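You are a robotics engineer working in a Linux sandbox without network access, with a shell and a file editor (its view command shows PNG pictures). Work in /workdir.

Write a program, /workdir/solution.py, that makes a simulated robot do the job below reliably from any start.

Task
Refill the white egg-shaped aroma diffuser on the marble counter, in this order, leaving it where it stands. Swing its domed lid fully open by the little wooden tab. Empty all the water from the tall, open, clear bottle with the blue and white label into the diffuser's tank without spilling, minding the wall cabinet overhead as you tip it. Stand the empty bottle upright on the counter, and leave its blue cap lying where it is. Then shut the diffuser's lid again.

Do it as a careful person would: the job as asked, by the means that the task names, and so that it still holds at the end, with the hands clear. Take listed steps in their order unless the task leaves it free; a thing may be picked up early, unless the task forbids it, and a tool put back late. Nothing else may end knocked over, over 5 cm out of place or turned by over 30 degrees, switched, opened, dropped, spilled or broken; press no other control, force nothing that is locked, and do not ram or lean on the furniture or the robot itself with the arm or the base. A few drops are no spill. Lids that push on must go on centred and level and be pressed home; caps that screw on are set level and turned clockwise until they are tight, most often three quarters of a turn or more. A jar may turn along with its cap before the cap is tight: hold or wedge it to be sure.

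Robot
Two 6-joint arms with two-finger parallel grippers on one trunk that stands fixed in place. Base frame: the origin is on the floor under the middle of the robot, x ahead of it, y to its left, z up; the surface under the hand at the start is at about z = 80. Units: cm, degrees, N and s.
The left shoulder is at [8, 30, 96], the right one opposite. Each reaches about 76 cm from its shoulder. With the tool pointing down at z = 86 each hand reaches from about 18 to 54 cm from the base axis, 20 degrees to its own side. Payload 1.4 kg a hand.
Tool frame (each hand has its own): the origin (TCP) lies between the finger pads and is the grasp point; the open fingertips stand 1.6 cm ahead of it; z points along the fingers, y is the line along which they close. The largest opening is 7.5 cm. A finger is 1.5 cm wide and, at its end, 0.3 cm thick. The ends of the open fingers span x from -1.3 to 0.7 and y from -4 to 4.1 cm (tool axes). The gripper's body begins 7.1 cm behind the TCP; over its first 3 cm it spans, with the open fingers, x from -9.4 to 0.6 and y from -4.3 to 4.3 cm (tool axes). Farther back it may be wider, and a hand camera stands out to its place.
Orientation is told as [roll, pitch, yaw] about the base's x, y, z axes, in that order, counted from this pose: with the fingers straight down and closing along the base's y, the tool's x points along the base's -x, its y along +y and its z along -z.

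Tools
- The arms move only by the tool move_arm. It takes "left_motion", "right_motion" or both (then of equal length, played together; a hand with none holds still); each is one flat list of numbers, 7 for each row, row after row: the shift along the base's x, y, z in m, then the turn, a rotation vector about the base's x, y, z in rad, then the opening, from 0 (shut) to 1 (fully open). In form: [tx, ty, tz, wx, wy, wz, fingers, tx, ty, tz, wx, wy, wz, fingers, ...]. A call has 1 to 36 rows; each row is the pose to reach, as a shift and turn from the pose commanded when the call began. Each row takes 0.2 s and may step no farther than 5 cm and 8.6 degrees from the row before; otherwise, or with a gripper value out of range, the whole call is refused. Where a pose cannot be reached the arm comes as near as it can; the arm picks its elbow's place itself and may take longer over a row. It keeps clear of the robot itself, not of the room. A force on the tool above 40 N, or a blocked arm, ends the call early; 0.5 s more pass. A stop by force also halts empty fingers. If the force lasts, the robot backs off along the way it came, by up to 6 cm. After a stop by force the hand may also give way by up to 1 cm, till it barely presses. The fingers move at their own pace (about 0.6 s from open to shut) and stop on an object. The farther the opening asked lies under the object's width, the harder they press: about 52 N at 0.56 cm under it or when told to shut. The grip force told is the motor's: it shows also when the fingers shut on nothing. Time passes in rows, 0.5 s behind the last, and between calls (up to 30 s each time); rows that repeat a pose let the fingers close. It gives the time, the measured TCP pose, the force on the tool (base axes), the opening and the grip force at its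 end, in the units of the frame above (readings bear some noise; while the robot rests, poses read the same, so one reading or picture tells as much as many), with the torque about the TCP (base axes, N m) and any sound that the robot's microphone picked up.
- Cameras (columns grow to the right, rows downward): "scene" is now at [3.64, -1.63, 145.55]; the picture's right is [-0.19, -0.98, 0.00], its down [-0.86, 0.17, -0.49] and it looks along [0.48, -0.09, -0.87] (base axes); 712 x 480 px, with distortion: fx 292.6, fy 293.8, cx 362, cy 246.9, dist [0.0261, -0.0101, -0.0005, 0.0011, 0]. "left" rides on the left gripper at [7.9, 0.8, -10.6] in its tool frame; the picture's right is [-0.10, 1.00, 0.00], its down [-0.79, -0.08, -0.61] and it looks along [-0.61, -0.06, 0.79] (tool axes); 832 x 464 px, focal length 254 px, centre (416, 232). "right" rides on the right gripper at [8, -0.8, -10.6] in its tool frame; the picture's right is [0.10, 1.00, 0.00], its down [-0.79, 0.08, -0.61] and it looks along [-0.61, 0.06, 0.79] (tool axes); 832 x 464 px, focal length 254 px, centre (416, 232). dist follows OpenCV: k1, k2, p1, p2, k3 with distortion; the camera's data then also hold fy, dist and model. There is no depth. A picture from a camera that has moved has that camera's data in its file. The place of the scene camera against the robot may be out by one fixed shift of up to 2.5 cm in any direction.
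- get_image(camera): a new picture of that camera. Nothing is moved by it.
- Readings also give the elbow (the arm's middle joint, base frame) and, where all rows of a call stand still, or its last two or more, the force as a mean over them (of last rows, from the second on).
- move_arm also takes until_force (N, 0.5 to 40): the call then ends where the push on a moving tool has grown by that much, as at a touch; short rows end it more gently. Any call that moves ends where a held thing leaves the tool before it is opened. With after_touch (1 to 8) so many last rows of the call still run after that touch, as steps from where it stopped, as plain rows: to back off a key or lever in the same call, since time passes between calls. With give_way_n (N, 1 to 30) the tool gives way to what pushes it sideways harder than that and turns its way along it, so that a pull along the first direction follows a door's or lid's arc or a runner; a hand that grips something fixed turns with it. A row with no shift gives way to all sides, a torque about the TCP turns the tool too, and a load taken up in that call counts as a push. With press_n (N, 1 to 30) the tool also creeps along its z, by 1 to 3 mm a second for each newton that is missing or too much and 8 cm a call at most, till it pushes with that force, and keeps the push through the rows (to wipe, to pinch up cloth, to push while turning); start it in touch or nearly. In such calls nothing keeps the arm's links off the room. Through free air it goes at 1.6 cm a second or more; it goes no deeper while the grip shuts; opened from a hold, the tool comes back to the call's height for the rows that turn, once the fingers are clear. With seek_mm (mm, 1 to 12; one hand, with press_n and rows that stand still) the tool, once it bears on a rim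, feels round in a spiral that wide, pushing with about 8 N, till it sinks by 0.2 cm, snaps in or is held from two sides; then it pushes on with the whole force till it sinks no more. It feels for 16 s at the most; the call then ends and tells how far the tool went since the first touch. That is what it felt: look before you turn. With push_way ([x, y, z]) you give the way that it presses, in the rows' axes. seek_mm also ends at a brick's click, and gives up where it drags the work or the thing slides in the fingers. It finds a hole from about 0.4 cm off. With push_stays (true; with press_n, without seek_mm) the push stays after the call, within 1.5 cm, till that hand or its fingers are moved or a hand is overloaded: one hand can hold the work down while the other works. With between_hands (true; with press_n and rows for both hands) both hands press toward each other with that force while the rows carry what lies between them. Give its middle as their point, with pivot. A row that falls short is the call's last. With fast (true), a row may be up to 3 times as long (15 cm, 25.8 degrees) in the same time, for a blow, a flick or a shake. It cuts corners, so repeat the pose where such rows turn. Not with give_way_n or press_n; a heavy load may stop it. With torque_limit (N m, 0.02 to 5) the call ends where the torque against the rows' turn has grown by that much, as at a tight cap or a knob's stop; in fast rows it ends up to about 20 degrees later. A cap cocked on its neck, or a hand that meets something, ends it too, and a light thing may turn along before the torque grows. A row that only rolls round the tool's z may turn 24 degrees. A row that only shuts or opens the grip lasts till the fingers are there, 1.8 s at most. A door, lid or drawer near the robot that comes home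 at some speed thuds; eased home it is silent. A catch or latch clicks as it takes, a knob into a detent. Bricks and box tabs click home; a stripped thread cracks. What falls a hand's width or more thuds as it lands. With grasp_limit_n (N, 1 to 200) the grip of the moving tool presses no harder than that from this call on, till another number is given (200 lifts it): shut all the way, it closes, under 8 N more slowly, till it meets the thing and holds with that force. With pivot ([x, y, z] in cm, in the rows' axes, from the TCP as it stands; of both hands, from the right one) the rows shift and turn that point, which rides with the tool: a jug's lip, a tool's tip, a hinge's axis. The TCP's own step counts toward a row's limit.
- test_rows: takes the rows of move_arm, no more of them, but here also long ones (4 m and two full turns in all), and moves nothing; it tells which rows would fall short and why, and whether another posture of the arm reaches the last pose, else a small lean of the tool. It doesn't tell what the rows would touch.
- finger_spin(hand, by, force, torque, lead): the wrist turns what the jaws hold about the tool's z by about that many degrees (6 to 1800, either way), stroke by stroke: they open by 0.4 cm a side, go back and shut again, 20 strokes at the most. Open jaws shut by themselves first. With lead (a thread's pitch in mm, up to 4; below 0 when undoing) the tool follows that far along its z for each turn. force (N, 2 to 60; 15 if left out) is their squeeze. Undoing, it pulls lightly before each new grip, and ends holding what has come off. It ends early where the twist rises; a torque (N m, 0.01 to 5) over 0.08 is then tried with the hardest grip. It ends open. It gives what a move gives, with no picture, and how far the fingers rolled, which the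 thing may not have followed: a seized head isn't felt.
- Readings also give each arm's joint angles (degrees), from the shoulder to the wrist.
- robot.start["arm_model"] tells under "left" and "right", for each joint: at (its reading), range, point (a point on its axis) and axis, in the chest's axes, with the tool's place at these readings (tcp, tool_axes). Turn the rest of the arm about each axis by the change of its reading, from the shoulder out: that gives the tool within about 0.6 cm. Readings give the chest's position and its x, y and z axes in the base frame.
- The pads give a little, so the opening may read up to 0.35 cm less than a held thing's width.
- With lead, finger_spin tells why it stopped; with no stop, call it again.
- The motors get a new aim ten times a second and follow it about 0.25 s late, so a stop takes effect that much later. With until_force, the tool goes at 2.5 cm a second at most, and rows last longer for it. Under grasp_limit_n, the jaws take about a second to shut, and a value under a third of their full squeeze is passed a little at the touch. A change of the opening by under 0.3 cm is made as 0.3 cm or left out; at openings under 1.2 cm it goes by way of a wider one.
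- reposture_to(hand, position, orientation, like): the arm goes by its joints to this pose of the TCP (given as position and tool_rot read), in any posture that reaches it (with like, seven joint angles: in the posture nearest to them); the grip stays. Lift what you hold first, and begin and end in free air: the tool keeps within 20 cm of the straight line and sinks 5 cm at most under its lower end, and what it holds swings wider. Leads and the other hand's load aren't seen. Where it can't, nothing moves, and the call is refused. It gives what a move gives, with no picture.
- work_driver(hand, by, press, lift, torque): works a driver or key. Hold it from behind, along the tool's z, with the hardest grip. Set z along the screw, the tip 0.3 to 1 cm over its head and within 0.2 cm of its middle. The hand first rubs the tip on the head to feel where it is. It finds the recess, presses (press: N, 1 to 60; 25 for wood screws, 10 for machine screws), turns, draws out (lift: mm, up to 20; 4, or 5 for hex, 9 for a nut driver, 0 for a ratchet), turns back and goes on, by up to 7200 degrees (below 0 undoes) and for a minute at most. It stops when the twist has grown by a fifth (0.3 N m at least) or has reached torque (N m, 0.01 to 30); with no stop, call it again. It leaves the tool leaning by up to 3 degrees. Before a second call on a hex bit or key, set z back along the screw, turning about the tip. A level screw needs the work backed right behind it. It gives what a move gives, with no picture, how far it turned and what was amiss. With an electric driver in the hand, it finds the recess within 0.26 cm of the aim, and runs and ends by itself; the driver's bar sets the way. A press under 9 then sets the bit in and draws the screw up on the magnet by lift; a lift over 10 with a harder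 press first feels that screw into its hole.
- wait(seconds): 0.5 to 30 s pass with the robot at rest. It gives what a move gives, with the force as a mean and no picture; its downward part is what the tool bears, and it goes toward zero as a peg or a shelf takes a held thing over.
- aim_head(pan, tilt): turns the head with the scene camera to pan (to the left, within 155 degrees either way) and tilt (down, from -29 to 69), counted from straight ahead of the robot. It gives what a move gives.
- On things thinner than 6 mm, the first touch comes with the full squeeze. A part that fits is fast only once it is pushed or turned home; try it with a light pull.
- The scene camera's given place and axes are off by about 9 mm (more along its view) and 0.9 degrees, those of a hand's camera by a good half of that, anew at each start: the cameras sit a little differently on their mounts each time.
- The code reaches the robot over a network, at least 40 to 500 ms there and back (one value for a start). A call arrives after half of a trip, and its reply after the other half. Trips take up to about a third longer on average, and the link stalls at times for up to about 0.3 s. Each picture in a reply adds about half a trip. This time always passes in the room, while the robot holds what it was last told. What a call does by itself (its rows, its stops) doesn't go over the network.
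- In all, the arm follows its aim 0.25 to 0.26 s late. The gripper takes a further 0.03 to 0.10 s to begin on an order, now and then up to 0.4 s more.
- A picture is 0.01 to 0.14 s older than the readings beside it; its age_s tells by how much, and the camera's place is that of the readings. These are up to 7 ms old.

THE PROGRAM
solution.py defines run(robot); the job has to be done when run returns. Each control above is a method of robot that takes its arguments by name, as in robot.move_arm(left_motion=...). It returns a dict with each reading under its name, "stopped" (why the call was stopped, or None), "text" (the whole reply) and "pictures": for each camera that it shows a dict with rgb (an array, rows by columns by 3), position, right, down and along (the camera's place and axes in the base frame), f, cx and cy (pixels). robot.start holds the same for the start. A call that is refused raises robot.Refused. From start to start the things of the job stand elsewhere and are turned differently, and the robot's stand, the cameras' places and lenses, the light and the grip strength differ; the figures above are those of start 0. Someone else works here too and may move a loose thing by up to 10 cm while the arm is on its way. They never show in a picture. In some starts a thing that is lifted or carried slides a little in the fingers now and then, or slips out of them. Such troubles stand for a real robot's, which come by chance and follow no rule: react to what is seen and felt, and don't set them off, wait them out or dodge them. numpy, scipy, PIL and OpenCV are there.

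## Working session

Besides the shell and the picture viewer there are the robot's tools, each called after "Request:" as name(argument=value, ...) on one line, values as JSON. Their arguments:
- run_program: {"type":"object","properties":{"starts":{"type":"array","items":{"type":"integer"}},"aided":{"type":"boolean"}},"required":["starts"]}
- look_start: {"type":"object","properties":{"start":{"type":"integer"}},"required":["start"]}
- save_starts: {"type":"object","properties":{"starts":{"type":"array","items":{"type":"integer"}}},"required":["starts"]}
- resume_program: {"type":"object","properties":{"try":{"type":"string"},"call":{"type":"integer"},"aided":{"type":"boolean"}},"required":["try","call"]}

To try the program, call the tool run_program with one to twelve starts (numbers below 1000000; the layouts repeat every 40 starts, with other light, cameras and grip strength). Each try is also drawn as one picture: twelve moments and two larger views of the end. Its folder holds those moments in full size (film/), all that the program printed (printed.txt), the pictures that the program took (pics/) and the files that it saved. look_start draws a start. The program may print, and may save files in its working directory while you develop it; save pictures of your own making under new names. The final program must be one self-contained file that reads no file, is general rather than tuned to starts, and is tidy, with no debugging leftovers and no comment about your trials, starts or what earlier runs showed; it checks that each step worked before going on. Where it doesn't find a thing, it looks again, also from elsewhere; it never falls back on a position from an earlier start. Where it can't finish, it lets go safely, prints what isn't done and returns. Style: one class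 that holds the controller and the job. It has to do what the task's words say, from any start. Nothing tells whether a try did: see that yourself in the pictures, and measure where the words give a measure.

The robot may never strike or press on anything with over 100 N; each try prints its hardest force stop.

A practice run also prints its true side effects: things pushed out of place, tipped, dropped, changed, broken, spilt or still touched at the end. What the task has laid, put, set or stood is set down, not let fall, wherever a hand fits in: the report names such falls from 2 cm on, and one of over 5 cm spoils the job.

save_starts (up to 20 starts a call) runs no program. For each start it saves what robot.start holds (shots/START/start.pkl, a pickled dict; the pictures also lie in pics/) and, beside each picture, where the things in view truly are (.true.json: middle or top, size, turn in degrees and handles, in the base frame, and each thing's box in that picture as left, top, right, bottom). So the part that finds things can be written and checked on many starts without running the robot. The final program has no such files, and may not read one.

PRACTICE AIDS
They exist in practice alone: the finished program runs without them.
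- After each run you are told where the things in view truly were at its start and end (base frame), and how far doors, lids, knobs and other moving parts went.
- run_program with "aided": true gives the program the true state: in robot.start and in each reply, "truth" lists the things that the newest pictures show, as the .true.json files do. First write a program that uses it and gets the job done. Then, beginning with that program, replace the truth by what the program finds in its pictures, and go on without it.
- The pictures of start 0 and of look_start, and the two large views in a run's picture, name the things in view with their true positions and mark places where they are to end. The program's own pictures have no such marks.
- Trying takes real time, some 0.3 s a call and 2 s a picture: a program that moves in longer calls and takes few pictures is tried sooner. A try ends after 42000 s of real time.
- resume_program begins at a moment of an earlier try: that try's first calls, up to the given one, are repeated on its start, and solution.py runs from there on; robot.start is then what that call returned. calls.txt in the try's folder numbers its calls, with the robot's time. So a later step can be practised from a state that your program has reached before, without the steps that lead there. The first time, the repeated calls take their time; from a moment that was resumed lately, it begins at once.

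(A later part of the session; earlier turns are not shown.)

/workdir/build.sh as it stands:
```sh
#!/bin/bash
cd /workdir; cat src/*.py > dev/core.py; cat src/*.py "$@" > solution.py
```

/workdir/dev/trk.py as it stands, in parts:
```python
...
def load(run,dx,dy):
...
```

```bash
cd /workdir && cat src/20_motion.py src/30_plan.py
```

```text
    # ------------------------------------------------------------------ moving

    def read(self, reply):
        for hand in HANDS:
            axes = Rotation.from_euler("xyz", reply[hand + "_tool_rot"], degrees=True).as_matrix() @ TOOL_DOWN
            told = np.radians(np.delete(reply[hand + "_joint angles"], 2))
            exact = inverse(hand, np.array(reply[hand + "_position"]), axes)
            self.joints[hand] = exact if np.abs(exact - told).max() < 0.25 * DEG else told
            self.width[hand] = reply[hand + "_gripper_width"]
            self.force[hand] = np.array(reply[hand + "_contact_force"])

    def send(self, hand, path, **options):
        """Command a row for each posture; tell whether all of them ran."""
        while len(path):
            start, aim = forward(hand, self.command[hand]), forward(hand, path)
            turns = turn_vector(aim.axes @ start.axes.T)
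            count = min(36, np.argmax(np.r_[np.linalg.norm(turns, axis=1), math.pi] > 110 * DEG))
            rows = np.column_stack([(aim.tcp - start.tcp) / 100, turns, np.full(len(path), self.opening[hand] / FULL_OPENING)])
            reply = self.robot.move_arm(**{hand + "_motion": rows[:count].ravel().tolist()}, **options)
            self.read(reply)
            if reply["stopped"] or "out of reach" in reply["text"]:
                self.command[hand] = self.joints[hand].copy()
                return False
            self.command[hand], path = path[count - 1], path[count:]
        return True

    def move(self, hand, path, speed=15.0, **options):
        """Go through some postures at up to that many cm a second, leading each joint by its friction."""
        path = np.vstack([self.joints[hand], path])
        path = along(path, np.linspace(0, 1, 20 * len(path) - 19))
        arm = forward(hand, path)
        turns = np.linalg.norm(turn_vector(arm.axes[1:] @ arm.axes[:-1].transpose(0, 2, 1)), axis=1)
        steps = np.maximum(np.linalg.norm(np.diff(arm.tcp, axis=0), axis=1), turns * 28)
        reach = np.r_[0, np.cumsum(steps + 1e-9)]
        count = math.ceil(reach[-1] / (0.2 * speed)) + 2
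        pace = np.minimum(np.minimum(np.arange(count), np.arange(count)[::-1]) + 1, 3)
        rows = along(path, np.interp(np.cumsum(pace) / pace.sum() * reach[-1], reach, np.linspace(0, 1, len(path))))
        lead = self.command[hand] - self.sag[hand] - path[0]
        for row, step in zip(rows, np.diff(rows, axis=0, prepend=path[:1])):
            lead = np.clip(lead + 4 * step, -JOINT_FRICTION, JOINT_FRICTION)
            row += self.sag[hand] + lead
        return self.send(hand, rows, **options)

    def settle(self, hand, goal, tolerance=0.15):
        """Correct a hand in free air till its readings show a posture."""
        for _ in range(3):
            miss = np.linalg.norm(forward(hand, goal).tcp - forward(hand, self.joints[hand]).tcp)
            if miss < tolerance and np.abs(goal - self.joints[hand]).max() < 1.5 * DEG:
                return
            self.note_sag(hand)
            self.move(hand, goal, 4.0)

    def note_sag(self, hand):
        """Put what friction can't explain of the joints' lag down to the load."""
        lag = self.command[hand] - self.joints[hand]
        self.sag[hand] = np.clip(self.sag[hand], lag - JOINT_FRICTION, lag + JOINT_FRICTION)

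    def grip(self, hand, opening, **options):
        self.opening[hand] = opening
        self.send(hand, np.tile(self.command[hand], (2, 1)), **options)

    # ------------------------------------------------------------------ clearance

    @staticmethod
    def spheres(arm, width, held=None):
        """Centres and radii of balls that together hold the arm, its hand and a bottle in it."""
        finger = FINGER_BALLS + [0, width / 2, 0, 0]
        balls = np.vstack([np.stack([finger, finger * [1, -1, 1, 1]], 1).reshape(-1, 4), HAND_BALLS])
        if held is not None:
            balls = np.vstack([balls, np.column_stack([held[0] + BOTTLE_BALLS[:, :3] @ held[1].T, BOTTLE_BALLS[:, 3]])])
        links = [(arm.knuckle + 4.5 * arm.motor, 3.5), (arm.knuckle + 7.5 * arm.motor, 3.8), (arm.elbow, 6.5),
                 (arm.wrist + 2 * arm.motor, 4.3), ((arm.wrist + arm.knuckle) / 2 + 2 * arm.motor, 3.5)]
        links += [(arm.elbow + (arm.wrist - arm.elbow) * t + 2.5 * (1 - t) * UP, 4.6) for t in (0.25, 0.45, 0.65, 0.85)]
        centres = [arm.tcp[..., None, :] + balls[:, :3] @ np.swapaxes(arm.axes, -1, -2),
                   np.stack([centre for centre, _ in links], -2)]
        return np.concatenate(centres, -2), np.r_[balls[:, 3], [radius for _, radius in links]]

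    def from_clutter(self, points):
        cells = np.moveaxis(points - MAP_CORNER, -1, 0)
        return map_coordinates(self.clutter, cells, order=1, mode="nearest")

    def from_diffuser(self, points, angle=None):
        (origin, axes), (lid_origin, lid_axes) = self.diffuser(), self.lid(angle=angle)
        body, lid = (points - origin) @ axes, (points - lid_origin) @ lid_axes
        return np.minimum.reduce([profile_distance(FOOT_PROFILE, body), profile_distance(BODY_PROFILE, body),
                                  profile_distance(DOME_PROFILE, lid), box_distance(TAB_MIDDLE, TAB_HALF, lid)])

    def gaps(self, hand, q, width=None, held=None, bottle=True, swinging=None, angle=None):
        """How clear the arm is of everything in each of these postures.

        held is the pose in the hand of a bottle yet to be taken; bottle=False leaves the standing bottle out;
        swinging is the lid's angle while the fingertips work at it; angle is that of a lid they must clear.
        """
        held = self.bottle_in_hand() if held is None and self.holder == hand else held
        centres, radii = self.spheres(self.arm(hand, q), self.opening[hand] if width is None else width, held)
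        wall, tips = self.get("wall")[0], np.arange(len(radii)) < TIP_BALLS
        other = self.arm(*next((name, self.joints[name]) for name in HANDS if name != hand))
        cabinet = np.array([wall, 0, COUNTER + CABINET_HEIGHT + 40]), np.array([CABINET_DEPTH + 1, 90, 41])
        distances = [centres[..., 2] - COUNTER + 0.8, centres[..., 1] - self.side_wall,
                     wall - centres[..., 0] + np.where(tips, 1.5, -1.5), box_distance(*cabinet, centres),
                     box_distance(np.array([0, 0, 80]), np.array([11, 36, 20]), centres), self.from_clutter(centres),
                     np.linalg.norm(centres - (other.knuckle + other.tcp) / 2, axis=-1) - 13]
        if swinging is None:
            distances.append(self.from_diffuser(centres, angle))
        else:
            distances.append(self.from_diffuser(centres, swinging) + 0.6 + 9 * tips)
        if bottle and held is None:
            foot, axes = self.bottle()
            distances.append(profile_distance(BOTTLE_PROFILE, (centres - foot) @ axes))
        return (np.minimum.reduce(distances) - radii).min(-1)

    def strain(self, hand, q, **case):
        """The cost of postures: how near they come to things and to the ends of the joints."""
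        cost = shortfall(joint_room(q), 6 * DEG)
        able = cost < 1000
        cost[able] += shortfall(self.gaps(hand, q[able], **case) - 0.5, 2.0)
        return cost

    def route(self, hand, start, goal, spread, postures=lambda q: q):
        """Postures from start to goal, by way of two points chosen for a short and clear path."""
        ends = np.array([start, goal])
        floor = min(0.8, self.gaps(hand, postures(ends)).min() - 0.3)
        for attempt in range(4):
            vias, width = along(ends, [1 / 3, 2 / 3]), np.array([spread, spread]) * (1 + 0.4 * attempt)
            for turn_of_search in range(9):
                tries = vias + width * self.random.normal(size=(200, 2, len(start)))
                tries[0] = vias
                lines = np.concatenate([np.tile(ends[:1], (200, 1, 1)), tries, np.tile(ends[1:], (200, 1, 1))], 1)
                q = postures(along(lines, np.linspace(0, 1, 31)))
                arm, gaps, room = forward(hand, q), self.gaps(hand, q), joint_room(q)
                steps = sum(np.linalg.norm(np.diff(p, axis=1), axis=-1) for p in (arm.tcp, arm.knuckle, 8 * q))
                worry = 1 + np.maximum(3 - gaps, 0) ** 2 + 60 * np.maximum(floor + 0.4 - gaps, 0) + 600 * np.maximum(DEG - room, 0)
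                order = np.argsort(((steps + 1) * np.maximum(worry[:, 1:], worry[:, :-1])).sum(1))
                vias, width = tries[order[0]], 0.3 * width + 0.6 * tries[order[:15]].std(0)
                if turn_of_search == 0 and order[0] == 0 and gaps[0].min() > 3:
                    break
            q = postures(along(lines[order[0]], np.linspace(0, 1, 61)))
            if self.gaps(hand, q).min() > floor and joint_room(q).min() > min(0, joint_room(q[[0, -1]]).min() - 0.001):
                return q
        raise Trouble(f"no clear way for the {hand} arm")

    # ------------------------------------------------------------------ planning for the lid

    def on_tab(self, axes, angle, way):
        """For each set of tool axes, the TCP at which the shut fingertips bear on the tab, and how doubtful that is.

        way is 1 for the tab's underside and -1 for its top.
        """
        origin, lid_axes = self.lid(angle=angle)
        points = (FINGERTIP_POINTS - FINGERTIP) @ np.swapaxes(lid_axes.T @ axes, -1, -2)
        tip = np.tile(TAB_MIDDLE, (len(points), 1))

        def top(slack):
            outside = np.maximum(points[..., 0] + tip[:, :1] - TAB_MIDDLE[0] - TAB_HALF[0], np.abs(points[..., 1]) - TAB_HALF[1])
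            return (way * points[..., 2] - 3 * np.maximum(outside - slack, 0)).max(1)

        for _ in range(4):
            tip[:, 2] = TAB_MIDDLE[2] - way * (TAB_HALF[2] + top(0))
            placed = points + tip[:, None]
            gap = profile_distance(DOME_PROFILE, placed - 0.0).min(1)
            if angle < 20 * DEG:
                below = (placed - HINGE) @ about(1, -angle).T + HINGE
                gap = np.minimum(gap, profile_distance(BODY_PROFILE, below).min(1))
            tip[:, 0] = np.clip(tip[:, 0] + 0.3 - gap, 5.15, 7.0)
        doubt = top(0.3) - top(-0.3) + 3 * np.maximum(0.2 - gap, 0)
        return origin + tip @ lid_axes.T - axes @ FINGERTIP, doubt

    def plan_swing(self, start, end, bottle=True):
        """The hand, and its turn at each of the lid's angles, that best push the tab from start to end."""
        way, plans = np.sign(end - start), []
        angles = np.linspace(start, end, math.ceil(abs(end - start) / (10.6 * DEG)) + 1)
        turns = np.radians(grid(np.arange(-72, 89, 8), np.arange(-16, 65, 8), np.arange(-108, 109, 12)))
        axes = tool_axes(*turns.reshape(-1, 3).T)
        for hand in HANDS:
            layers = np.full((len(angles), len(axes)), 2000.0)
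            for layer, angle in zip(layers, angles):
                origin, lid_axes = self.lid(angle=angle)
                rough = self.solve(hand, origin + lid_axes @ (TAB_MIDDLE + [0.4, 0, -0.5 * way]) - axes @ FINGERTIP, axes)
                able = (joint_room(rough) > -3 * DEG) & (way * axes[:, :, 2] @ lid_axes[:, 2] > -0.8)
                if able.any():
                    tcp, doubt = self.on_tab(axes[able], angle, way)
                    layer[able] = 6 * doubt ** 2 + 1000 * (doubt > 1.4) + self.strain(
                        hand, self.solve(hand, tcp, axes[able]), width=0, swinging=angle, bottle=bottle)
            layers[0] *= 3
            cells, cost = cheapest_path(layers.reshape((-1,) + turns.shape[:-1]), [0.15, 0.15, 0.08])
            plans.append(SimpleNamespace(hand=hand, way=way, angles=angles, turns=turns[tuple(cells.T)], cost=cost))
        return min(plans, key=lambda plan: plan.cost)

    def swing_postures(self, plan, angles, lead=0.0):
        """The postures of a swing at these angles of the lid, with the fingertips that far ahead of the touch."""
        postures = []
        for angle in angles:
            at = np.clip((angle - plan.angles[0]) / (plan.angles[-1] - plan.angles[0]), 0, 1)
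            axes = tool_axes(*along(plan.turns, [at]).T)
            tcp = self.on_tab(axes, angle, plan.way)[0] + lead * plan.way * self.lid(angle=angle)[1][:, 2]
            postures.append(self.solve(plan.hand, tcp, axes)[0])
        return np.array(postures)

    def way_out(self, hand, q, angle):
        """Postures along the straight line on which the fingertips best leave the lid."""
        arm, lengths = self.arm(hand, q), np.linspace(0, 5, 8)
        directions = unit(self.random.normal(size=(400, 3)))
        postures = self.solve(hand, arm.tcp + directions[:, None] * lengths[:, None], arm.axes)
        gaps = np.minimum(self.gaps(hand, postures, angle=angle), joint_room(postures) / (2 * DEG))
        return postures[np.argmax((gaps - 0.3 * lengths)[:, 1:].min(1) + 0.15 * gaps[:, -1])]

    # ------------------------------------------------------------------ planning for the bottle

    @staticmethod
    def held_by(grip):
        """The bottle's foot and axes in the hand that has taken it in one of the GRIPS."""
        axes = tool_axes(0, grip[0], 0).T
        return axes @ [0, 0, -grip[1]], axes

    def holding(self, hand, held, foot, axes):
        """The postures that give a held bottle these poses."""
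        tool = axes @ held[1].T
        return self.solve(hand, foot - rotate(tool, held[0]), tool)

    def standing_costs(self, hand, held, places):
        """For each place on the counter, the cost and heading of the best way to take or leave the bottle there."""
        headings = np.radians(np.arange(-100, 101, 8))
        axes, feet = about(2, headings), np.column_stack([places, np.full(len(places), COUNTER)])[:, None]
        cost = sum(self.strain(hand, self.holding(hand, held, feet + shift, axes), width=FULL_OPENING, bottle=False)
                   for shift in (0, -3.5 * axes[..., 0], APPROACH[0] * axes[..., 0] + APPROACH[1] * UP, 5 * UP))
        cost += 0.5 * (self.holding(hand, held, feet, axes)[..., 4] - math.pi / 2) ** 2
        return cost.min(1), headings[cost.argmin(1)]

    def pour_postures(self, hand, held, stages, choices):
        """Postures at rows of POUR, for choices of heading, way of tipping from it, and extra height."""
        tilt, short, height = np.moveaxis(stages, -1, 0)
        heading, side, extra = np.moveaxis(choices, -1, 0)
        toward = about(2, heading + side)
        tipped = toward @ about(1, tilt)
        origin, axes = self.diffuser()
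        lip = origin + axes @ (BODY_PROFILE[-1, 1] * UP) + (height + extra)[..., None] * UP - short[..., None] * toward[..., 0]
        return self.holding(hand, held, lip - tipped @ [NECK_RADIUS - 0.3, 0, BOTTLE_HEIGHT], tipped @ about(2, -side))

    def plan_pour(self, hand, held):
        """The best way for this hand to tip the bottle over the open tank."""
        plans = []
        for sign in (1, -1):
            choices = grid(np.radians(np.arange(-80, 91, 10)), sign * np.radians(np.arange(50, 141, 10)), [0, 1, 2.2, 4, 6.5])
            layers = np.array([self.strain(hand, self.pour_postures(hand, held, stage, choices), width=2 * BOTTLE_RADIUS,
                                           held=held, angle=LID_OPEN) + choices[..., 2] * (0.9 if stage[0] > 1 else 0.1)
                               for stage in POUR])
            cells, cost = cheapest_path(layers, [0.2, 0.2, 0.1])
            plans.append(SimpleNamespace(choices=choices[tuple(cells.T)], cost=cost))
        return min(plans, key=lambda plan: plan.cost)
```

```bash
cd /workdir && cat dev/off.py dev/p1.py dev/x_common.py dev/x2.py dev/o1.py dev/o2.py mont.py tab.py; python3 tab.py; ls runs; cat shots/0/pics/000_scene.true.json | head -80
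```

```text
import sys,pickle,json,time; sys.path.insert(0,'/workdir/dev'); sys.path.insert(0,'/workdir')
from core import *
from mont import mont
np.set_printoptions(precision=2,suppress=True,linewidth=170)
def truth(s):
    T={}
    for c in ['scene','left','right']:
        for t in json.load(open(f'/workdir/shots/{s}/pics/000_{c}.true.json'))['things']: T.setdefault(t['name'],t)
    return T
def job(s):
    st=pickle.load(open(f'/workdir/shots/{s}/start.pkl','rb')); return DiffuserRefill(SimpleNamespace(start=st)),st
def overlay(j,v,r,sc=1):
    im=cv2.resize(np.ascontiguousarray(v.picture['rgb'][...,::-1]),None,fx=sc,fy=sc,interpolation=cv2.INTER_CUBIC)
    for u,g in zip(j.drawn(v,r.model,r.state),r.good): cv2.circle(im,tuple(((u+.5)*sc-.5).round().astype(int).tolist()),1,(0,255,0) if g else (0,0,255),-1)
    return im
def wrap(a): return (a+180)%360-180
def ideal(s):
    "a job whose state is the truth, with the clutter from the truth"
    from scipy.ndimage import distance_transform_edt as edt
    j,st=job(s); T=truth(s); D=T['aroma diffuser']; B=T['distilled water bottle']
    m=np.array(T['heat mat']['centre'][:2])-[47,6.5]
    j.reset('diffuser',[*D['centre'][:2],0,0,0,(D['yaw']-90)*DEG],[1]*6); j.reset('bottle',[*B['centre'][:2],0,0,0],[1]*5); j.reset('wall',80+m[0],[1]); j.side_wall=-54+m[1]
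    P=grid(*[np.arange(n) for n in MAP_SIZE])+MAP_CORNER-[m[0],m[1],80]; occ=np.zeros(MAP_SIZE,bool)
    for x,y,r,h in ((50,-46.5,3.6,21.5),(70,-33.5,2.8,22.5),(66,-45.5,4.6,17),(33,-20,2,2),(58.5,41.5,11,10)): occ|=(np.hypot(P[...,0]-x,P[...,1]-y)<=r)&(P[...,2]<=h)
    occ|=(np.abs(P[...,0]-47)<=15)&(np.abs(P[...,1]-6.5)<=6)&(P[...,2]<=1); occ|=(np.abs(P[...,0]-47)<=14)&(np.abs(P[...,1]-6.5)<=2.5)&(P[...,2]<=8)
    j.clutter=edt(~occ)-0.3
    for h in HANDS: j.joints[h]=REST.copy()
    return j,T
from off import *
print(forward('right',REST).tcp)
for s in map(int,sys.argv[1:]):
    j,T=ideal(s); t0=time.time(); out='%2d D%s tab %4d B%s '%(s,j.get('diffuser')[:2].round(),wrap(j.get('diffuser')[5]/DEG),j.get('bottle')[:2].round())
    for a,b in ((0,LID_OPEN),(LID_OPEN,0)):
        p=j.plan_swing(a,b,False); pb=j.plan_swing(a,b,True) if a==0 else p
        d=[j.on_tab(tool_axes(*t[None].T),an,p.way)[1][0] for t,an in zip(p.turns,p.angles)]
        out+='| %s %.1f (%s %.1f) d0 %.2f dmax %.2f %s>%s '%(p.hand[0],p.cost,pb.hand[0],pb.cost,d[0],max(d),(p.turns[0]/DEG).round().astype(int),(p.turns[-1]/DEG).round().astype(int))
    print(out,'%.0fs'%(time.time()-t0),flush=True)


import pickle
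np.set_printoptions(precision=2, suppress=True, linewidth=170)
class Rec:
    def __init__(s, robot): s.r=robot; s.start=robot.start; s.Refused=robot.Refused; s.log=[('start',{},robot.start)]; s.T={}; s.take(robot.start); s.last=robot.start
    def take(s,rep):
        for t in rep.get('truth',[]): s.T[t['name']]=t
    def __getattr__(s,n):
        f=getattr(s.r,n)
        def g(**kw):
            rep=f(**kw); s.log.append((n,kw,rep)); s.take(rep)
            if 'clock' in rep: s.last=rep
            if rep.get('stopped'): print('  STOPPED',n,rep['stopped'])
            return rep
        return g
    def save(s): pickle.dump(s.log,open('log.pkl','wb'))
def quick_survey(j):
    v=j.view('scene')
    d,sd=j.search_diffuser(v); b,sb=j.search_bottle(v); w,sw=j.search_wall(v)
    j.reset('diffuser',[*d,0,0,0,0],[3,3,.1,.014,.014,.3]); j.reset('bottle',[*b,0,0,0],[3,3,.03,.003,.003]); j.reset('wall',w,[4])
    y,sy=j.search_tab(v); j.state[j.part['diffuser']][5]=y
    r=j.fit(v,('diffuser','bottle')); print(j.get('diffuser'),j.get('bottle'))
def line(j,h,p,R,n=6):
    p0,R0=j.tool(h); t=np.linspace(0,1,n+1)[1:]
    q=j.solve(h,p0+(p-p0)*t[:,None],turn(turn_vector(R@R0.T)*t[:,None])@R0)
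    if joint_room(q).min()<0: print('joint room',joint_room(q)/DEG)
    return q
def run(robot):
    rb=Rec(robot); j=DiffuserRefill(rb); h='right'
    def tell(tag):
        rb.get_image(camera=h); D=rb.T['aroma diffuser']
        print(tag,'lid',rb.T['aroma diffuser lid']['now'],D['centre'],D['tilt'],'F',j.force[h],'w',j.width[h],'lag',forward(h,j.command[h]).tcp-forward(h,j.joints[h]).tcp); return D['tilt']
    try:
        j.move(h,line(j,h,np.array([40,-30,106.]),tool_axes(0,40*DEG,0)))
        quick_survey(j)
        o,A=j.diffuser(); head=math.atan2(A[1,0],A[0,0])+math.pi/2
        Rl=A.T@tool_axes(head,3*DEG,90*DEG)
        tip=np.array([0.59,0,1.6])
        def pose(ang,loc):
            lo,L=j.lid(angle=ang*DEG); return lo+L@(np.array(loc)-Rl@tip),L@Rl
        def arc(a,b,loc): return np.array([j.solve(h,*pose(t,loc)) for t in np.linspace(a,b,8)[1:]])
        j.opening[h]=2.0
        j.move(h,line(j,h,*pose(0,[6.5,-8,17.])))
        j.fit(j.view(h),('diffuser','bottle'),('diffuser',))
        for loc in ([6.5,-4,11.8],[5.3,-2,11.7],[4.95,1,11.7]):
            q=line(j,h,*pose(0,loc)); j.move(h,q,speed=6); j.settle(h,q[-1])
            r=j.fit(j.view(h),('diffuser','bottle'),('diffuser',))
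            lo,L=j.lid(); p,Rt=j.tool(h); print('tip',(p+Rt@tip-lo)@L,r.share['diffuser'])
        a=0
        for b in (8,16,24,32,45,60,75,90,100):
            j.move(h,arc(a,b,[4.95,1,12.3]),speed=4); a=b
            if tell('push %d'%b)>6: break
        j.move(h,arc(a,a-14,[4.95,1,12.3]),speed=4); tell('back')
        a=rb.T['aroma diffuser lid']['now']
        q=line(j,h,*pose(a,[5.2,1,11.5])); j.move(h,q,speed=4); j.settle(h,q[-1])
        j.opening[h]=0; j.send(h,np.array([j.command[h]]*3)); tell('pinch')
        for b in [x for x in (30,45,60,75,90,105) if x>a]+[90,70,50,30,10,0]:
            j.move(h,arc(a,b,[5.2,1,11.5]),speed=4); a=b
            if tell('pinch %d'%b)>12: break
        j.opening[h]=3; j.send(h,np.array([j.command[h]]*3)); tell('open')
    finally: rb.save()
from off import *
for s in range(40):
    j,st=job(s); T=truth(s); t0=time.time(); v=j.view('scene',st['pictures']['scene'])
    d,sd=j.search_diffuser(v); b,sb=j.search_bottle(v); w,sw=j.search_wall(v)
    j.reset('diffuser',[*d,0,0,0,0],[3,3,.1,.014,.014,.3]); j.reset('bottle',[*b,0,0,0],[3,3,.03,.003,.003]); j.reset('wall',w,[4])
    y,sy=j.search_tab(v); j.state[j.part['diffuser']][5]=y
    r=j.fit(v,('diffuser','bottle','wall'))
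    print(s,d-T['aroma diffuser']['centre'][:2],'%.2f'%sd,b-T['distilled water bottle']['centre'][:2],'%.2f'%sb,'w %.1f %.2f'%(w,sw),'tab %d %.2f'%(wrap(y/DEG-T['aroma diffuser']['yaw']+90),sy),'|',
      j.get('diffuser')[:2]-T['aroma diffuser']['centre'][:2],'%d'%wrap(j.get('diffuser')[5]/DEG-T['aroma diffuser']['yaw']+90),j.get('bottle')[:2]-T['distilled water bottle']['centre'][:2],np.array([r.share[k] for k in('diffuser','tab','bottle','tiles')]),'%.1fs'%(time.time()-t0))
from off import *
for s in (26,2,30):
    j,st=job(s); T=truth(s); v=j.view('scene',st['pictures']['scene'])
    d,sd=j.search_diffuser(v); b,sb=j.search_bottle(v); w,sw=j.search_wall(v)
    j.reset('diffuser',[*d,0,0,0,0],[3,3,.1,.014,.014,.3]); j.reset('bottle',[*b,0,0,0],[3,3,.03,.003,.003]); j.reset('wall',w,[4])
    y,sy=j.search_tab(v); j.state[j.part['diffuser']][5]=y
    r=j.fit(v,('diffuser','bottle','wall'))
    L=pickle.load(open(f'/workdir/runs/004_start{s}/log.pkl','rb')); ims=[]
    for tag,rep,cmd in L:
        if tag=='move': j.read(rep)
        if tag=='pic' and 'right' in rep['pictures']:
            t0=time.time(); v=j.view('right',rep['pictures']['right']); before=j.state.copy()
            r=j.fit(v,('diffuser','bottle','wall'),('diffuser',))
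            def rel(x):
                t,R=j.tool('right',x); return (j.diffuser(x)[0]+[0,0,11]-t)@R
            print(s,r.ok,'D',j.get('diffuser')[:3]-[*T['aroma diffuser']['centre'][:2],0],'%d'%wrap(j.get('diffuser')[5]/DEG-T['aroma diffuser']['yaw']+90),'B',j.get('bottle')[:2]-T['distilled water bottle']['centre'][:2],
              'sh',np.array([r.share[k] for k in('diffuser','tab','bottle','tiles','fingers')]),'innov',rel(r.state)-rel(before),'%.1fs'%(time.time()-t0))
            ims.append(overlay(j,v,r))
    print(j.get('right joints')/DEG,j.get('right base'),j.get('right mount'),j.get('wall'))
    mont(ims[:6],2,f'/workdir/v/o2_{s}.png')
import cv2,numpy as np,sys
def mont(files,cols,out,scale=1.0,labels=None):
    ims=[cv2.imread(f) if isinstance(f,str) else f for f in files]
    h=max(i.shape[0] for i in ims);w=max(i.shape[1] for i in ims)
    rows=(len(ims)+cols-1)//cols
    M=np.zeros((rows*h,cols*w,3),np.uint8)
    for k,i in enumerate(ims):
        i=i.copy()
        if labels: cv2.putText(i,str(labels[k]),(5,20),0,0.6,(0,255,255),2)
        M[k//cols*h:k//cols*h+i.shape[0],k%cols*w:k%cols*w+i.shape[1]]=i
    if scale!=1: M=cv2.resize(M,None,fx=scale,fy=scale,interpolation=cv2.INTER_AREA if scale<1 else cv2.INTER_CUBIC)
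    cv2.imwrite(out,M)
import json,pickle,sys,glob,numpy as np
for s in range(40):
    try: st=pickle.load(open(f'shots/{s}/start.pkl','rb'))
    except: continue
    T={}
    for c in ['scene','left','right']:
        for t in json.load(open(f'shots/{s}/pics/000_{c}.true.json'))['things']:
            T.setdefault(t['name'],t)
    d=T['aroma diffuser'];l=T['aroma diffuser lid'];b=T['distilled water bottle'];c=T.get('distilled water bottle cap',{})
    print(s,'D',d['centre'],d['size'],d['yaw'],'H',l['handles'][0],'P',l['pivot'],l['shut_open'],'B',b['centre'],b['size'],'cap',c.get('centre'),st['head pan, tilt'],st['right_position'])
0 D [54.4, -24.3, 85.5] [12.4, 12.4, 11.0] -37.0 H [51.1, -28.6, 91.5] P [57.3, -20.5, 91.1] [0.0, 105.0] B [56.5, -8.5, 89.4] [6.8, 6.8, 18.8] cap [33.0, -20.0, 80.8] [-11.2, 60.9] [39.64, -30.25, 88.42]
1 D [68.6, -16.1, 85.5] [12.4, 12.4, 11.0] 156.0 H [70.8, -11.1, 91.5] P [66.7, -20.5, 91.1] [0.0, 105.0] B [47.4, -13.7, 89.4] [6.8, 6.8, 18.8] cap [28.0, -25.0, 80.8] [-29.4, 49.0] [39.68, -30.01, 88.46]
2 D [56.3, -16.0, 85.5] [12.4, 12.4, 11.0] -157.0 H [54.2, -11.0, 91.5] P [58.1, -20.4, 91.1] [0.0, 105.0] B [32.0, -11.4, 89.4] [6.8, 6.8, 18.8] cap [33.0, -20.0, 80.8] [-19.2, 55.9] [39.82, -30.23, 88.47]
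3 D [49.2, -12.8, 85.5] [12.4, 12.4, 11.0] -59.0 H [44.6, -15.6, 91.5] P [53.3, -10.3, 91.1] [0.0, 105.0] B [35.6, 1.2, 89.4] [6.8, 6.8, 18.8] cap [28.0, -15.0, 80.8] [-26.8, 64.5] [39.75, -30.22, 88.46]
4 D [67.0, -9.3, 85.5] [12.4, 12.4, 11.0] -152.0 H [64.5, -4.5, 91.5] P [69.2, -13.6, 91.1] [0.0, 105.0] B [40.3, -12.0, 89.4] [6.8, 6.8, 18.8] cap [33.0, -20.0, 80.8] [-34.0, 52.0] [39.75, -30.1, 88.43]
5 D [68.8, -10.8, 85.5] [12.4, 12.4, 11.0] 22.0 H [70.8, -15.8, 91.5] P [67.0, -6.3, 91.1] [0.0, 105.0] B [52.8, -15.2, 89.4] [6.8, 6.8, 18.8] cap [33.0, -20.0, 80.8] [-22.5, 44.6] [39.59, -29.78, 88.41]
6 D [61.3, -9.5, 85.5] [12.4, 12.4, 11.0] 167.0 H [62.5, -4.2, 91.5] P [60.3, -14.2, 91.1] [0.0, 105.0] B [43.8, -4.2, 89.4] [6.8, 6.8, 18.8] cap [28.0, -15.0, 80.8] [-28.7, 47.2] [39.75, -29.79, 88.38]
7 D [67.6, -10.0, 85.5] [12.4, 12.4, 11.0] -6.0 H [67.1, -15.4, 91.5] P [68.1, -5.2, 91.1] [0.0, 105.0] B [47.9, 0.1, 89.4] [6.8, 6.8, 18.8] cap [28.0, -15.0, 80.8] [-30.5, 49.5] [39.79, -30.33, 88.42]
8 D [60.2, -7.2, 85.5] [12.4, 12.4, 11.0] -82.0 H [54.9, -7.9, 91.5] P [65.0, -6.6, 91.1] [0.0, 105.0] B [41.3, -14.8, 89.4] [6.8, 6.8, 18.8] cap [28.0, -15.0, 80.8] [-17.5, 54.4] [39.76, -29.97, 88.47]
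9 D [58.1, -16.4, 85.5] [12.4, 12.4, 11.0] -68.0 H [53.1, -18.4, 91.5] P [62.6, -14.6, 91.1] [0.0, 105.0] B [42.2, -25.5, 89.4] [6.8, 6.8, 18.8] cap [28.0, -25.0, 80.8] [-41.4, 56.8] [49.72, -30.22, 87.72]
10 D [71.2, -9.5, 85.5] [12.4, 12.4, 11.0] 14.0 H [72.5, -14.7, 91.5] P [70.0, -4.8, 91.1] [0.0, 105.0] B [39.6, -4.6, 89.4] [6.8, 6.8, 18.8] cap [33.0, -20.0, 80.8] [-13.5, 46.6] [39.86, -30.02, 88.46]
11 D [65.8, -13.9, 85.5] [12.4, 12.4, 11.0] 126.0 H [70.2, -10.7, 91.5] P [61.9, -16.7, 91.1] [0.0, 105.0] B [36.1, -1.0, 89.4] [6.8, 6.8, 18.8] cap [28.0, -15.0, 80.8] [-28.6, 56.2] [39.69, -30.07, 88.42]
12 D [57.9, -23.6, 85.5] [12.4, 12.4, 11.0] 67.0 H [62.8, -25.7, 91.5] P [53.5, -21.6, 91.1] [0.0, 105.0] B [43.3, -18.8, 89.4] [6.8, 6.8, 18.8] cap [33.0, -20.0, 80.8] [-41.8, 56.2] [39.81, -29.91, 88.42]
13 D [72.9, -20.5, 85.5] [12.4, 12.4, 11.0] -124.0 H [68.4, -17.5, 91.5] P [76.9, -23.2, 91.1] [0.0, 105.0] B [44.2, -17.1, 89.4] [6.8, 6.8, 18.8] cap [33.0, -20.0, 80.8] [8.3, 53.9] [39.72, -29.76, 88.42]
14 D [57.2, -14.9, 85.5] [12.4, 12.4, 11.0] -96.0 H [51.8, -14.4, 91.5] P [62.0, -15.4, 91.1] [0.0, 105.0] B [32.8, -5.0, 89.4] [6.8, 6.8, 18.8] cap [28.0, -15.0, 80.8] [-35.6, 52.7] [39.76, -29.67, 88.43]
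15 D [68.9, -20.3, 85.5] [12.4, 12.4, 11.0] -172.0 H [68.2, -15.0, 91.5] P [69.6, -25.1, 91.1] [0.0, 105.0] B [35.0, -7.3, 89.4] [6.8, 6.8, 18.8] cap [33.0, -20.0, 80.8] [-23.8, 50.5] [39.77, -30.04, 88.49]
16 D [67.3, -13.6, 85.5] [12.4, 12.4, 11.0] 10.0 H [68.2, -18.9, 91.5] P [66.5, -8.9, 91.1] [0.0, 105.0] B [35.9, -18.7, 89.4] [6.8, 6.8, 18.8] cap [28.0, -20.0, 80.8] [-14.6, 47.7] [39.75, -30.19, 88.46]
17 D [57.2, -7.7, 85.5] [12.4, 12.4, 11.0] 9.0 H [58.1, -13.0, 91.5] P [56.4, -3.0, 91.1] [0.0, 105.0] B [41.6, -8.0, 89.4] [6.8, 6.8, 18.8] cap [28.0, -10.0, 80.8] [-9.0, 49.1] [30.87, -29.81, 88.5]
18 D [71.8, -6.0, 85.5] [12.4, 12.4, 11.0] 2.0 H [72.0, -11.4, 91.5] P [71.6, -1.2, 91.1] [0.0, 105.0] B [36.2, -10.8, 89.4] [6.8, 6.8, 18.8] cap [33.0, -20.0, 80.8] [-26.8, 49.2] [39.78, -30.04, 88.5]
19 D [55.6, -7.3, 85.5] [12.4, 12.4, 11.0] 102.0 H [60.9, -6.2, 91.5] P [50.9, -8.3, 91.1] [0.0, 105.0] B [40.7, -8.5, 89.4] [6.8, 6.8, 18.8] cap [28.0, -15.0, 80.8] [-24.6, 45.5] [39.66, -29.95, 88.47]
20 D [67.1, -7.5, 85.5] [12.4, 12.4, 11.0] -12.0 H [66.0, -12.8, 91.5] P [68.1, -2.8, 91.1] [0.0, 105.0] B [51.7, -7.9, 89.4] [6.8, 6.8, 18.8] cap [33.0, -20.0, 80.8] [-19.6, 58.5] [39.73, -30.03, 88.44]
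21 D [64.2, -8.2, 85.5] [12.4, 12.4, 11.0] -38.0 H [60.9, -12.5, 91.5] P [67.1, -4.4, 91.1] [0.0, 105.0] B [41.3, -7.9, 89.4] [6.8, 6.8, 18.8] cap [28.0, -15.0, 80.8] [-29.5, 49.5] [39.68, -29.77, 88.39]
22 D [65.0, -13.1, 85.5] [12.4, 12.4, 11.0] -105.0 H [59.8, -11.7, 91.5] P [69.6, -14.3, 91.1] [0.0, 105.0] B [38.0, -12.4, 89.4] [6.8, 6.8, 18.8] cap [33.0, -20.0, 80.8] [-14.7, 44.9] [39.75, -30.0, 88.43]
23 D [55.5, -9.6, 85.5] [12.4, 12.4, 11.0] 0.0 H [55.5, -15.0, 91.5] P [55.5, -4.8, 91.1] [0.0, 105.0] B [39.9, -6.4, 89.4] [6.8, 6.8, 18.8] cap [28.0, -15.0, 80.8] [-24.5, 57.7] [39.69, -30.09, 88.47]
24 D [64.4, -11.3, 85.5] [12.4, 12.4, 11.0] 50.0 H [68.5, -14.8, 91.5] P [60.7, -8.2, 91.1] [0.0, 105.0] B [42.6, -17.9, 89.4] [6.8, 6.8, 18.8] cap [28.0, -20.0, 80.8] [-16.6, 51.0] [39.77, -30.08, 88.47]
25 D [62.1, -15.1, 85.5] [12.4, 12.4, 11.0] 31.0 H [64.9, -19.7, 91.5] P [59.6, -11.0, 91.1] [0.0, 105.0] B [43.6, -14.4, 89.4] [6.8, 6.8, 18.8] cap [28.0, -15.0, 80.8] [-39.7, 57.9] [39.73, -30.32, 88.43]
26 D [48.3, -16.5, 85.5] [12.4, 12.4, 11.0] -80.0 H [43.0, -17.4, 91.5] P [53.0, -15.7, 91.1] [0.0, 105.0] B [45.7, -3.6, 89.4] [6.8, 6.8, 18.8] cap [28.0, -15.0, 80.8] [-38.6, 63.3] [39.79, -30.27, 88.43]
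27 D [59.3, -18.2, 85.7] [12.4, 12.4, 11.0] 101.0 H [64.9, -17.1, 91.5] P [54.8, -19.1, 91.5] [0.0, 105.0] B [29.8, -9.9, 89.4] [6.8, 6.8, 18.8] cap [33.0, -20.0, 80.8] [-15.6, 50.5] [39.62, -30.05, 88.43]
28 D [66.8, -7.7, 85.5] [12.4, 12.4, 11.0] 163.0 H [68.4, -2.5, 91.5] P [65.4, -12.3, 91.1] [0.0, 105.0] B [35.4, -15.4, 89.4] [6.8, 6.8, 18.8] cap [28.0, -15.0, 80.8] [-33.1, 48.3] [39.73, -30.23, 88.43]
29 D [67.0, -7.4, 85.5] [12.4, 12.4, 11.0] 8.0 H [67.8, -12.7, 91.5] P [66.3, -2.6, 91.1] [0.0, 105.0] B [43.1, -15.6, 89.4] [6.8, 6.8, 18.8] cap [28.0, -15.0, 80.8] [-17.7, 51.3] [39.81, -30.0, 88.48]
30 D [53.9, -19.8, 85.5] [12.4, 12.4, 11.0] -20.0 H [52.0, -24.9, 91.5] P [55.6, -15.3, 91.1] [0.0, 105.0] B [39.2, -8.2, 89.4] [6.8, 6.8, 18.8] cap [33.0, -20.0, 80.8] [-32.7, 60.9] [39.62, -29.95, 88.42]
31 D [61.1, -9.2, 85.5] [12.4, 12.4, 11.0] -82.0 H [55.8, -9.9, 91.5] P [65.9, -8.6, 91.1] [0.0, 105.0] B [37.2, -11.9, 89.4] [6.8, 6.8, 18.8] cap [28.0, -15.0, 80.8] [-28.7, 61.1] [39.92, -30.1, 88.46]
32 D [59.6, -15.6, 85.5] [12.4, 12.4, 11.0] -90.0 H [54.2, -15.6, 91.5] P [64.4, -15.6, 91.1] [0.0, 105.0] B [34.0, -7.8, 89.4] [6.8, 6.8, 18.8] cap [33.0, -20.0, 80.8] [-11.8, 52.4] [39.67, -30.07, 88.46]
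33 D [63.4, -10.2, 85.5] [12.4, 12.4, 11.0] 103.0 H [68.7, -8.9, 91.5] P [58.7, -11.3, 91.1] [0.0, 105.0] B [39.6, -14.1, 89.4] [6.8, 6.8, 18.8] cap [28.0, -15.0, 80.8] [-17.1, 55.5] [39.58, -30.2, 88.44]
34 D [63.5, -9.1, 85.5] [12.4, 12.4, 11.0] -112.0 H [58.5, -7.1, 91.5] P [68.0, -10.9, 91.1] [0.0, 105.0] B [45.8, -12.6, 89.4] [6.8, 6.8, 18.8] cap [33.0, -20.0, 80.8] [-36.4, 52.0] [39.77, -30.04, 88.45]
35 D [67.7, -10.6, 85.5] [12.4, 12.4, 11.0] -136.0 H [64.0, -6.7, 91.5] P [71.0, -14.1, 91.1] [0.0, 105.0] B [36.5, -13.7, 89.4] [6.8, 6.8, 18.8] cap [28.0, -15.0, 80.8] [-18.5, 52.6] [39.75, -30.31, 88.47]
36 D [67.0, -9.9, 85.5] [12.4, 12.4, 11.0] -8.0 H [66.2, -15.2, 91.5] P [67.7, -5.1, 91.1] [0.0, 105.0] B [38.6, -11.0, 89.4] [6.8, 6.8, 18.8] cap [33.0, -20.0, 80.8] [-26.7, 46.9] [39.84, -30.21, 88.45]
37 D [63.4, -10.9, 85.5] [12.4, 12.4, 11.0] -79.0 H [58.1, -12.0, 91.5] P [68.1, -10.0, 91.1] [0.0, 105.0] B [36.6, -9.3, 89.4] [6.8, 6.8, 18.8] cap [28.0, -15.0, 80.8] [-13.2, 42.9] [39.76, -29.75, 88.44]
38 D [59.0, -13.2, 85.7] [12.4, 12.4, 11.0] 145.0 H [62.2, -8.5, 91.5] P [56.3, -16.8, 91.5] [0.0, 105.0] B [35.9, -12.5, 89.4] [6.8, 6.8, 18.8] cap [28.0, -15.0, 80.8] [-14.3, 49.6] [39.68, -30.29, 88.43]
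39 D [54.7, -9.0, 85.5] [12.4, 12.4, 11.0] 14.0 H [56.0, -14.2, 91.5] P [53.5, -4.3, 91.1] [0.0, 105.0] B [42.7, 4.1, 89.4] [6.8, 6.8, 18.8] cap [28.0, -10.0, 80.8] [-18.0, 58.0] [30.56, -29.79, 88.46]
003_start0
004_start2
004_start26
004_start30
005_start22
006_start30
007_start30
008_start110
008_start30
008_start70
009_start47
009_start7
{"time_s": 0.0, "things": [{"name": "aroma diffuser lid", "centre": [54.3, -24.4, 92.0], "handles": [[51.1, -28.6, 91.5]], "moves": "turns", "axis": [-0.8, 0.6, 0.0], "pivot": [57.3, -20.5, 91.1], "now": -0.0, "shut_open": [0.0, 105.0], "box": [397, 147, 432, 174]}, {"name": "distilled water bottle", "centre": [56.5, -8.5, 89.4], "size": [6.8, 6.8, 18.8], "yaw": 68.0, "tilt": 0, "foot_top_z": [80.0, 98.8], "box": [339, 135, 366, 200]}, {"name": "aroma diffuser", "centre": [54.4, -24.3, 85.5], "size": [12.4, 12.4, 11.0], "yaw": -37.0, "tilt": 0, "foot_top_z": [80.0, 91.0], "box": [387, 158, 430, 203]}, {"name": "aroma diffuser key", "centre": [50.5, -29.4, 82.0], "moves": "slides", "axis": [0.6, 0.8, 0.0], "now": -0.0, "shut_open": [0.0, 0.3]}, {"name": "distilled water bottle cap", "centre": [33.0, -20.0, 80.8], "size": [3.4, 3.4, 1.6], "yaw": 90.0, "tilt": 0, "foot_top_z": [80.0, 81.6], "box": [408, 247, 422, 262]}, {"name": "body lotion bottle", "centre": [50.0, -46.5, 88.7], "size": [6.8, 4.8, 17.4], "yaw": -100.0, "tilt": 0, "foot_top_z": [80.0, 97.4], "box": [482, 140, 521, 194]}, {"name": "hair dryer", "centre": [58.5, 41.5, 83.4], "size": [17.5, 19.6, 8.4], "yaw": -99.0, "tilt": 8, "foot_top_z": [77.7, 89.0], "box": [114, 200, 201, 239]}, {"name": "straightener arm", "centre": [45.2, 6.5, 85.1], "moves": "turns", "axis": [0.0, 1.0, 0.0], "pivot": [57.0, 6.5, 83.0], "now": 9.0, "shut_open": [0.0, 9.0], "box": [294, 189, 313, 259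]}, {"name": "pegs drawer", "centre": [47.0, -31.5, 63.9], "handles": [[25.0, -31.5, 66.1]], "moves": "slides", "axis": [-1.0, 0.0, 0.0], "now": 0.0, "shut_open": [0.0, 39.0], "box": [365, 269, 525, 307]}, {"name": "heat mat", "centre": [47.0, 6.5, 80.2], "size": [12.0, 30.0, 0.4], "yaw": -90.0, "tilt": 0, "foot_top_z": [80.0, 80.4], "box": [279, 181, 336, 282]}, {"name": "hair straightener", "centre": [47.3, 6.5, 82.1], "size": [3.2, 26.5, 3.4], "yaw": -90.0, "tilt": 0, "foot_top_z": [80.4, 83.8], "box": [293, 180, 316, 270]}, {"name": "face cloths drawer", "centre": [47.0, 18.5, 63.9], "handles": [[25.0, 18.5, 66.1]], "moves": "slides", "axis": [-1.0, 0.0, 0.0], "now": 0.0, "shut_open": [0.0, 39.0], "box": [184, 300, 365, 341]}, {"name": "make-up brush", "centre": [66.0, -42.7, 88.4], "size": [16.1, 2.2, 2.2], "yaw": 85.0, "tilt": 100, "foot_top_z": [80.3, 96.5]}, {"name": "make-up brush", "centre": [64.8, -46.7, 87.4], "size": [16.1, 1.6, 1.6], "yaw": -169.0, "tilt": 80, "foot_top_z": [80.0, 94.9]}, {"name": "straightener key", "centre": [58.0, 6.5, 84.1], "moves": "slides", "axis": [0.0, 0.0, -1.0], "now": -0.0, "shut_open": [0.0, 0.3], "box": [296, 183, 301, 188]}, {"name": "hair dryer cord", "centre": [68.2, 37.1, 82.2], "corners": [[48.5, 24.6, 80.3], [59.1, 22.5, 80.3], [77.3, 55.5, 98.5], [75.9, 55.6, 88.0]], "top_z": 100.4, "box": [73, 110, 245, 234]}]}
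```

View /workdir/start0/pics/000_scene.png

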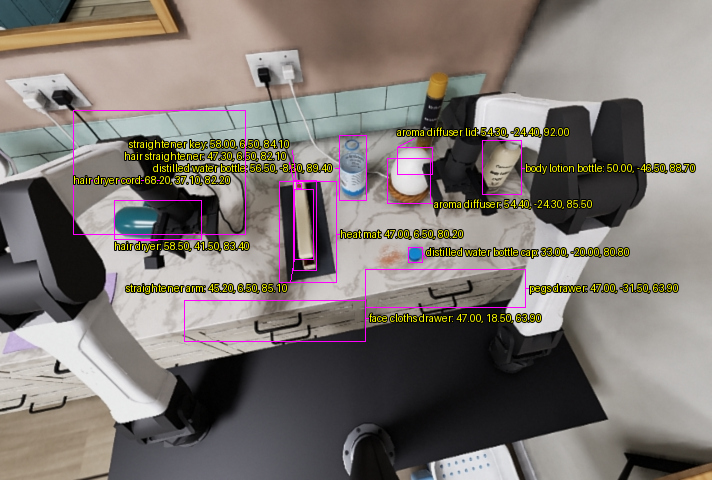

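```bash
cd /workdir && python3 - <<'E'
import json
for s in (27,38,9):
    for c in ['scene']:
        for t in json.load(open(f'shots/{s}/pics/000_{c}.true.json'))['things']:
            if 'diffuser' in t['name']: print(s,t)
E
sed -i "s|m=np.array(T\['heat mat'\]\['centre'\]\[:2\])-\[47,6.5\]|m=np.array(T['distilled water bottle cap']['centre'][:2])-[33,-20]|" dev/off.py && ./build.sh && python3 dev/p1.py 9 10 11 12 13 14 15 16 17 18 19
```

```text
27 {'name': 'aroma diffuser lid', 'centre': [59.7, -18.1, 92.2], 'handles': [[64.9, -17.1, 91.5]], 'moves': 'turns', 'axis': [0.19, -0.98, -0.01], 'pivot': [54.8, -19.1, 91.5], 'now': -0.0, 'shut_open': [0.0, 105.0], 'box': [350, 196, 393, 230]}
27 {'name': 'aroma diffuser', 'centre': [59.3, -18.2, 85.7], 'size': [12.4, 12.4, 11.0], 'yaw': 101.0, 'tilt': 3, 'foot_top_z': [79.9, 91.5], 'box': [345, 217, 399, 266]}
38 {'name': 'aroma diffuser lid', 'centre': [59.1, -12.8, 92.2], 'handles': [[62.2, -8.5, 91.5]], 'moves': 'turns', 'axis': [0.82, -0.58, 0.02], 'pivot': [56.3, -16.8, 91.5], 'now': -0.0, 'shut_open': [0.0, 105.0], 'box': [325, 209, 372, 240]}
38 {'name': 'aroma diffuser', 'centre': [59.0, -13.2, 85.7], 'size': [12.4, 12.4, 11.0], 'yaw': 145.0, 'tilt': 3, 'foot_top_z': [79.8, 91.6], 'box': [329, 222, 380, 273]}
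9 {'name': 'aroma diffuser lid', 'centre': [58.0, -16.4, 92.0], 'handles': [[53.1, -18.4, 91.5]], 'moves': 'turns', 'axis': [-0.37, 0.93, 0.0], 'pivot': [62.6, -14.6, 91.1], 'now': -0.0, 'shut_open': [0.0, 105.0], 'box': [225, 187, 267, 216]}
9 {'name': 'aroma diffuser', 'centre': [58.1, -16.4, 85.5], 'size': [12.4, 12.4, 11.0], 'yaw': -68.0, 'tilt': 0, 'foot_top_z': [80.0, 91.0], 'box': [226, 196, 280, 245]}
9 {'name': 'aroma diffuser key', 'centre': [52.1, -18.8, 82.0], 'moves': 'slides', 'axis': [0.93, 0.37, 0.0], 'now': -0.0, 'shut_open': [0.0, 0.3], 'box': [273, 230, 278, 236]}
[ 32.97 -26.21  95.99]
 9 D[ 58. -16.] tab -158 B[ 42. -26.] | r 0.1 (r 0.2) d0 0.14 dmax 0.14 [ 40   8 108]>[40  8 96] | l 0.2 (l 0.2) d0 0.06 dmax 0.06 [-64   0 -24]>[-64   8 -36]  3s
10 D[ 71. -10.] tab  -76 B[40. -5.] | r 0.2 (r 0.2) d0 0.17 dmax 0.17 [32  8 96]>[ 8 32 96] | r 0.0 (r 0.0) d0 0.08 dmax 0.08 [  8  24 -48]>[  8  24 -48]  2s
11 D[ 66. -14.] tab   36 B[36. -1.] | l 1.1 (l 1.1) d0 0.24 dmax 0.32 [-40  16 -84]>[-40  24 -84] | l 0.0 (l 0.0) d0 0.06 dmax 0.06 [-56   8  48]>[-64   8  36]  2s
12 D[ 58. -24.] tab  -23 B[ 43. -19.] | r 1.8 (r 1.8) d0 0.44 dmax 0.44 [40 24 72]>[64 40 36] | r 0.0 (r 0.0) d0 0.03 dmax 0.03 [ 32  56 -36]>[ 32  56 -36]  2s
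13 D[ 73. -20.] tab  146 B[ 44. -17.] | r 0.1 (r 0.2) d0 0.00 dmax 0.08 [-16  -8 -96]>[-16  -8 -36] | r 277.3 (r 277.3) d0 0.68 dmax 0.90 [16  8 12]>[ 32  24 -12]  2s
14 D[ 57. -15.] tab  174 B[33. -5.] | r 0.1 (r 0.1) d0 0.07 dmax 0.16 [-24   0 -96]>[-24   0 -96] | r 1.3 (r 1.3) d0 0.45 dmax 0.45 [64 24  0]>[72 32  0]  3s
15 D[ 69. -20.] tab   98 B[35. -7.] | r 0.1 (r 0.2) d0 0.10 dmax 0.15 [-32   0 -84]>[-40   0 -96] | r 0.5 (r 0.5) d0 0.21 dmax 0.21 [ 8 24  0]>[ 8 24  0]  2s
16 D[ 67. -14.] tab  -80 B[ 36. -19.] | r 0.6 (r 0.6) d0 0.24 dmax 0.28 [ 8  8 84]>[ 8 32 96] | r 0.0 (r 0.0) d0 0.08 dmax 0.08 [  0  32 -36]>[  0  32 -36]  2s
17 D[57. -8.] tab  -81 B[42. -8.] | r 0.2 (r 0.2) d0 0.14 dmax 0.14 [ 40   8 -96]>[ 48   0 -72] | r 0.0 (r 0.0) d0 0.06 dmax 0.06 [  0  24 -48]>[  0  24 -48]  4s
18 D[72. -6.] tab  -88 B[ 36. -11.] | r 0.1 (r 0.1) d0 0.00 dmax 0.15 [48 -8 96]>[48 -8 96] | r 0.0 (r 0.0) d0 0.05 dmax 0.05 [  0   0 -48]>[  8   8 -48]  2s
19 D[56. -7.] tab   12 B[41. -8.] | l 0.5 (l 0.5) d0 0.28 dmax 0.28 [-72  24 -84]>[-72  32 -96] | l 0.0 (l 0.0) d0 0.06 dmax 0.06 [-64  40  60]>[-64  40  60]  3s
```

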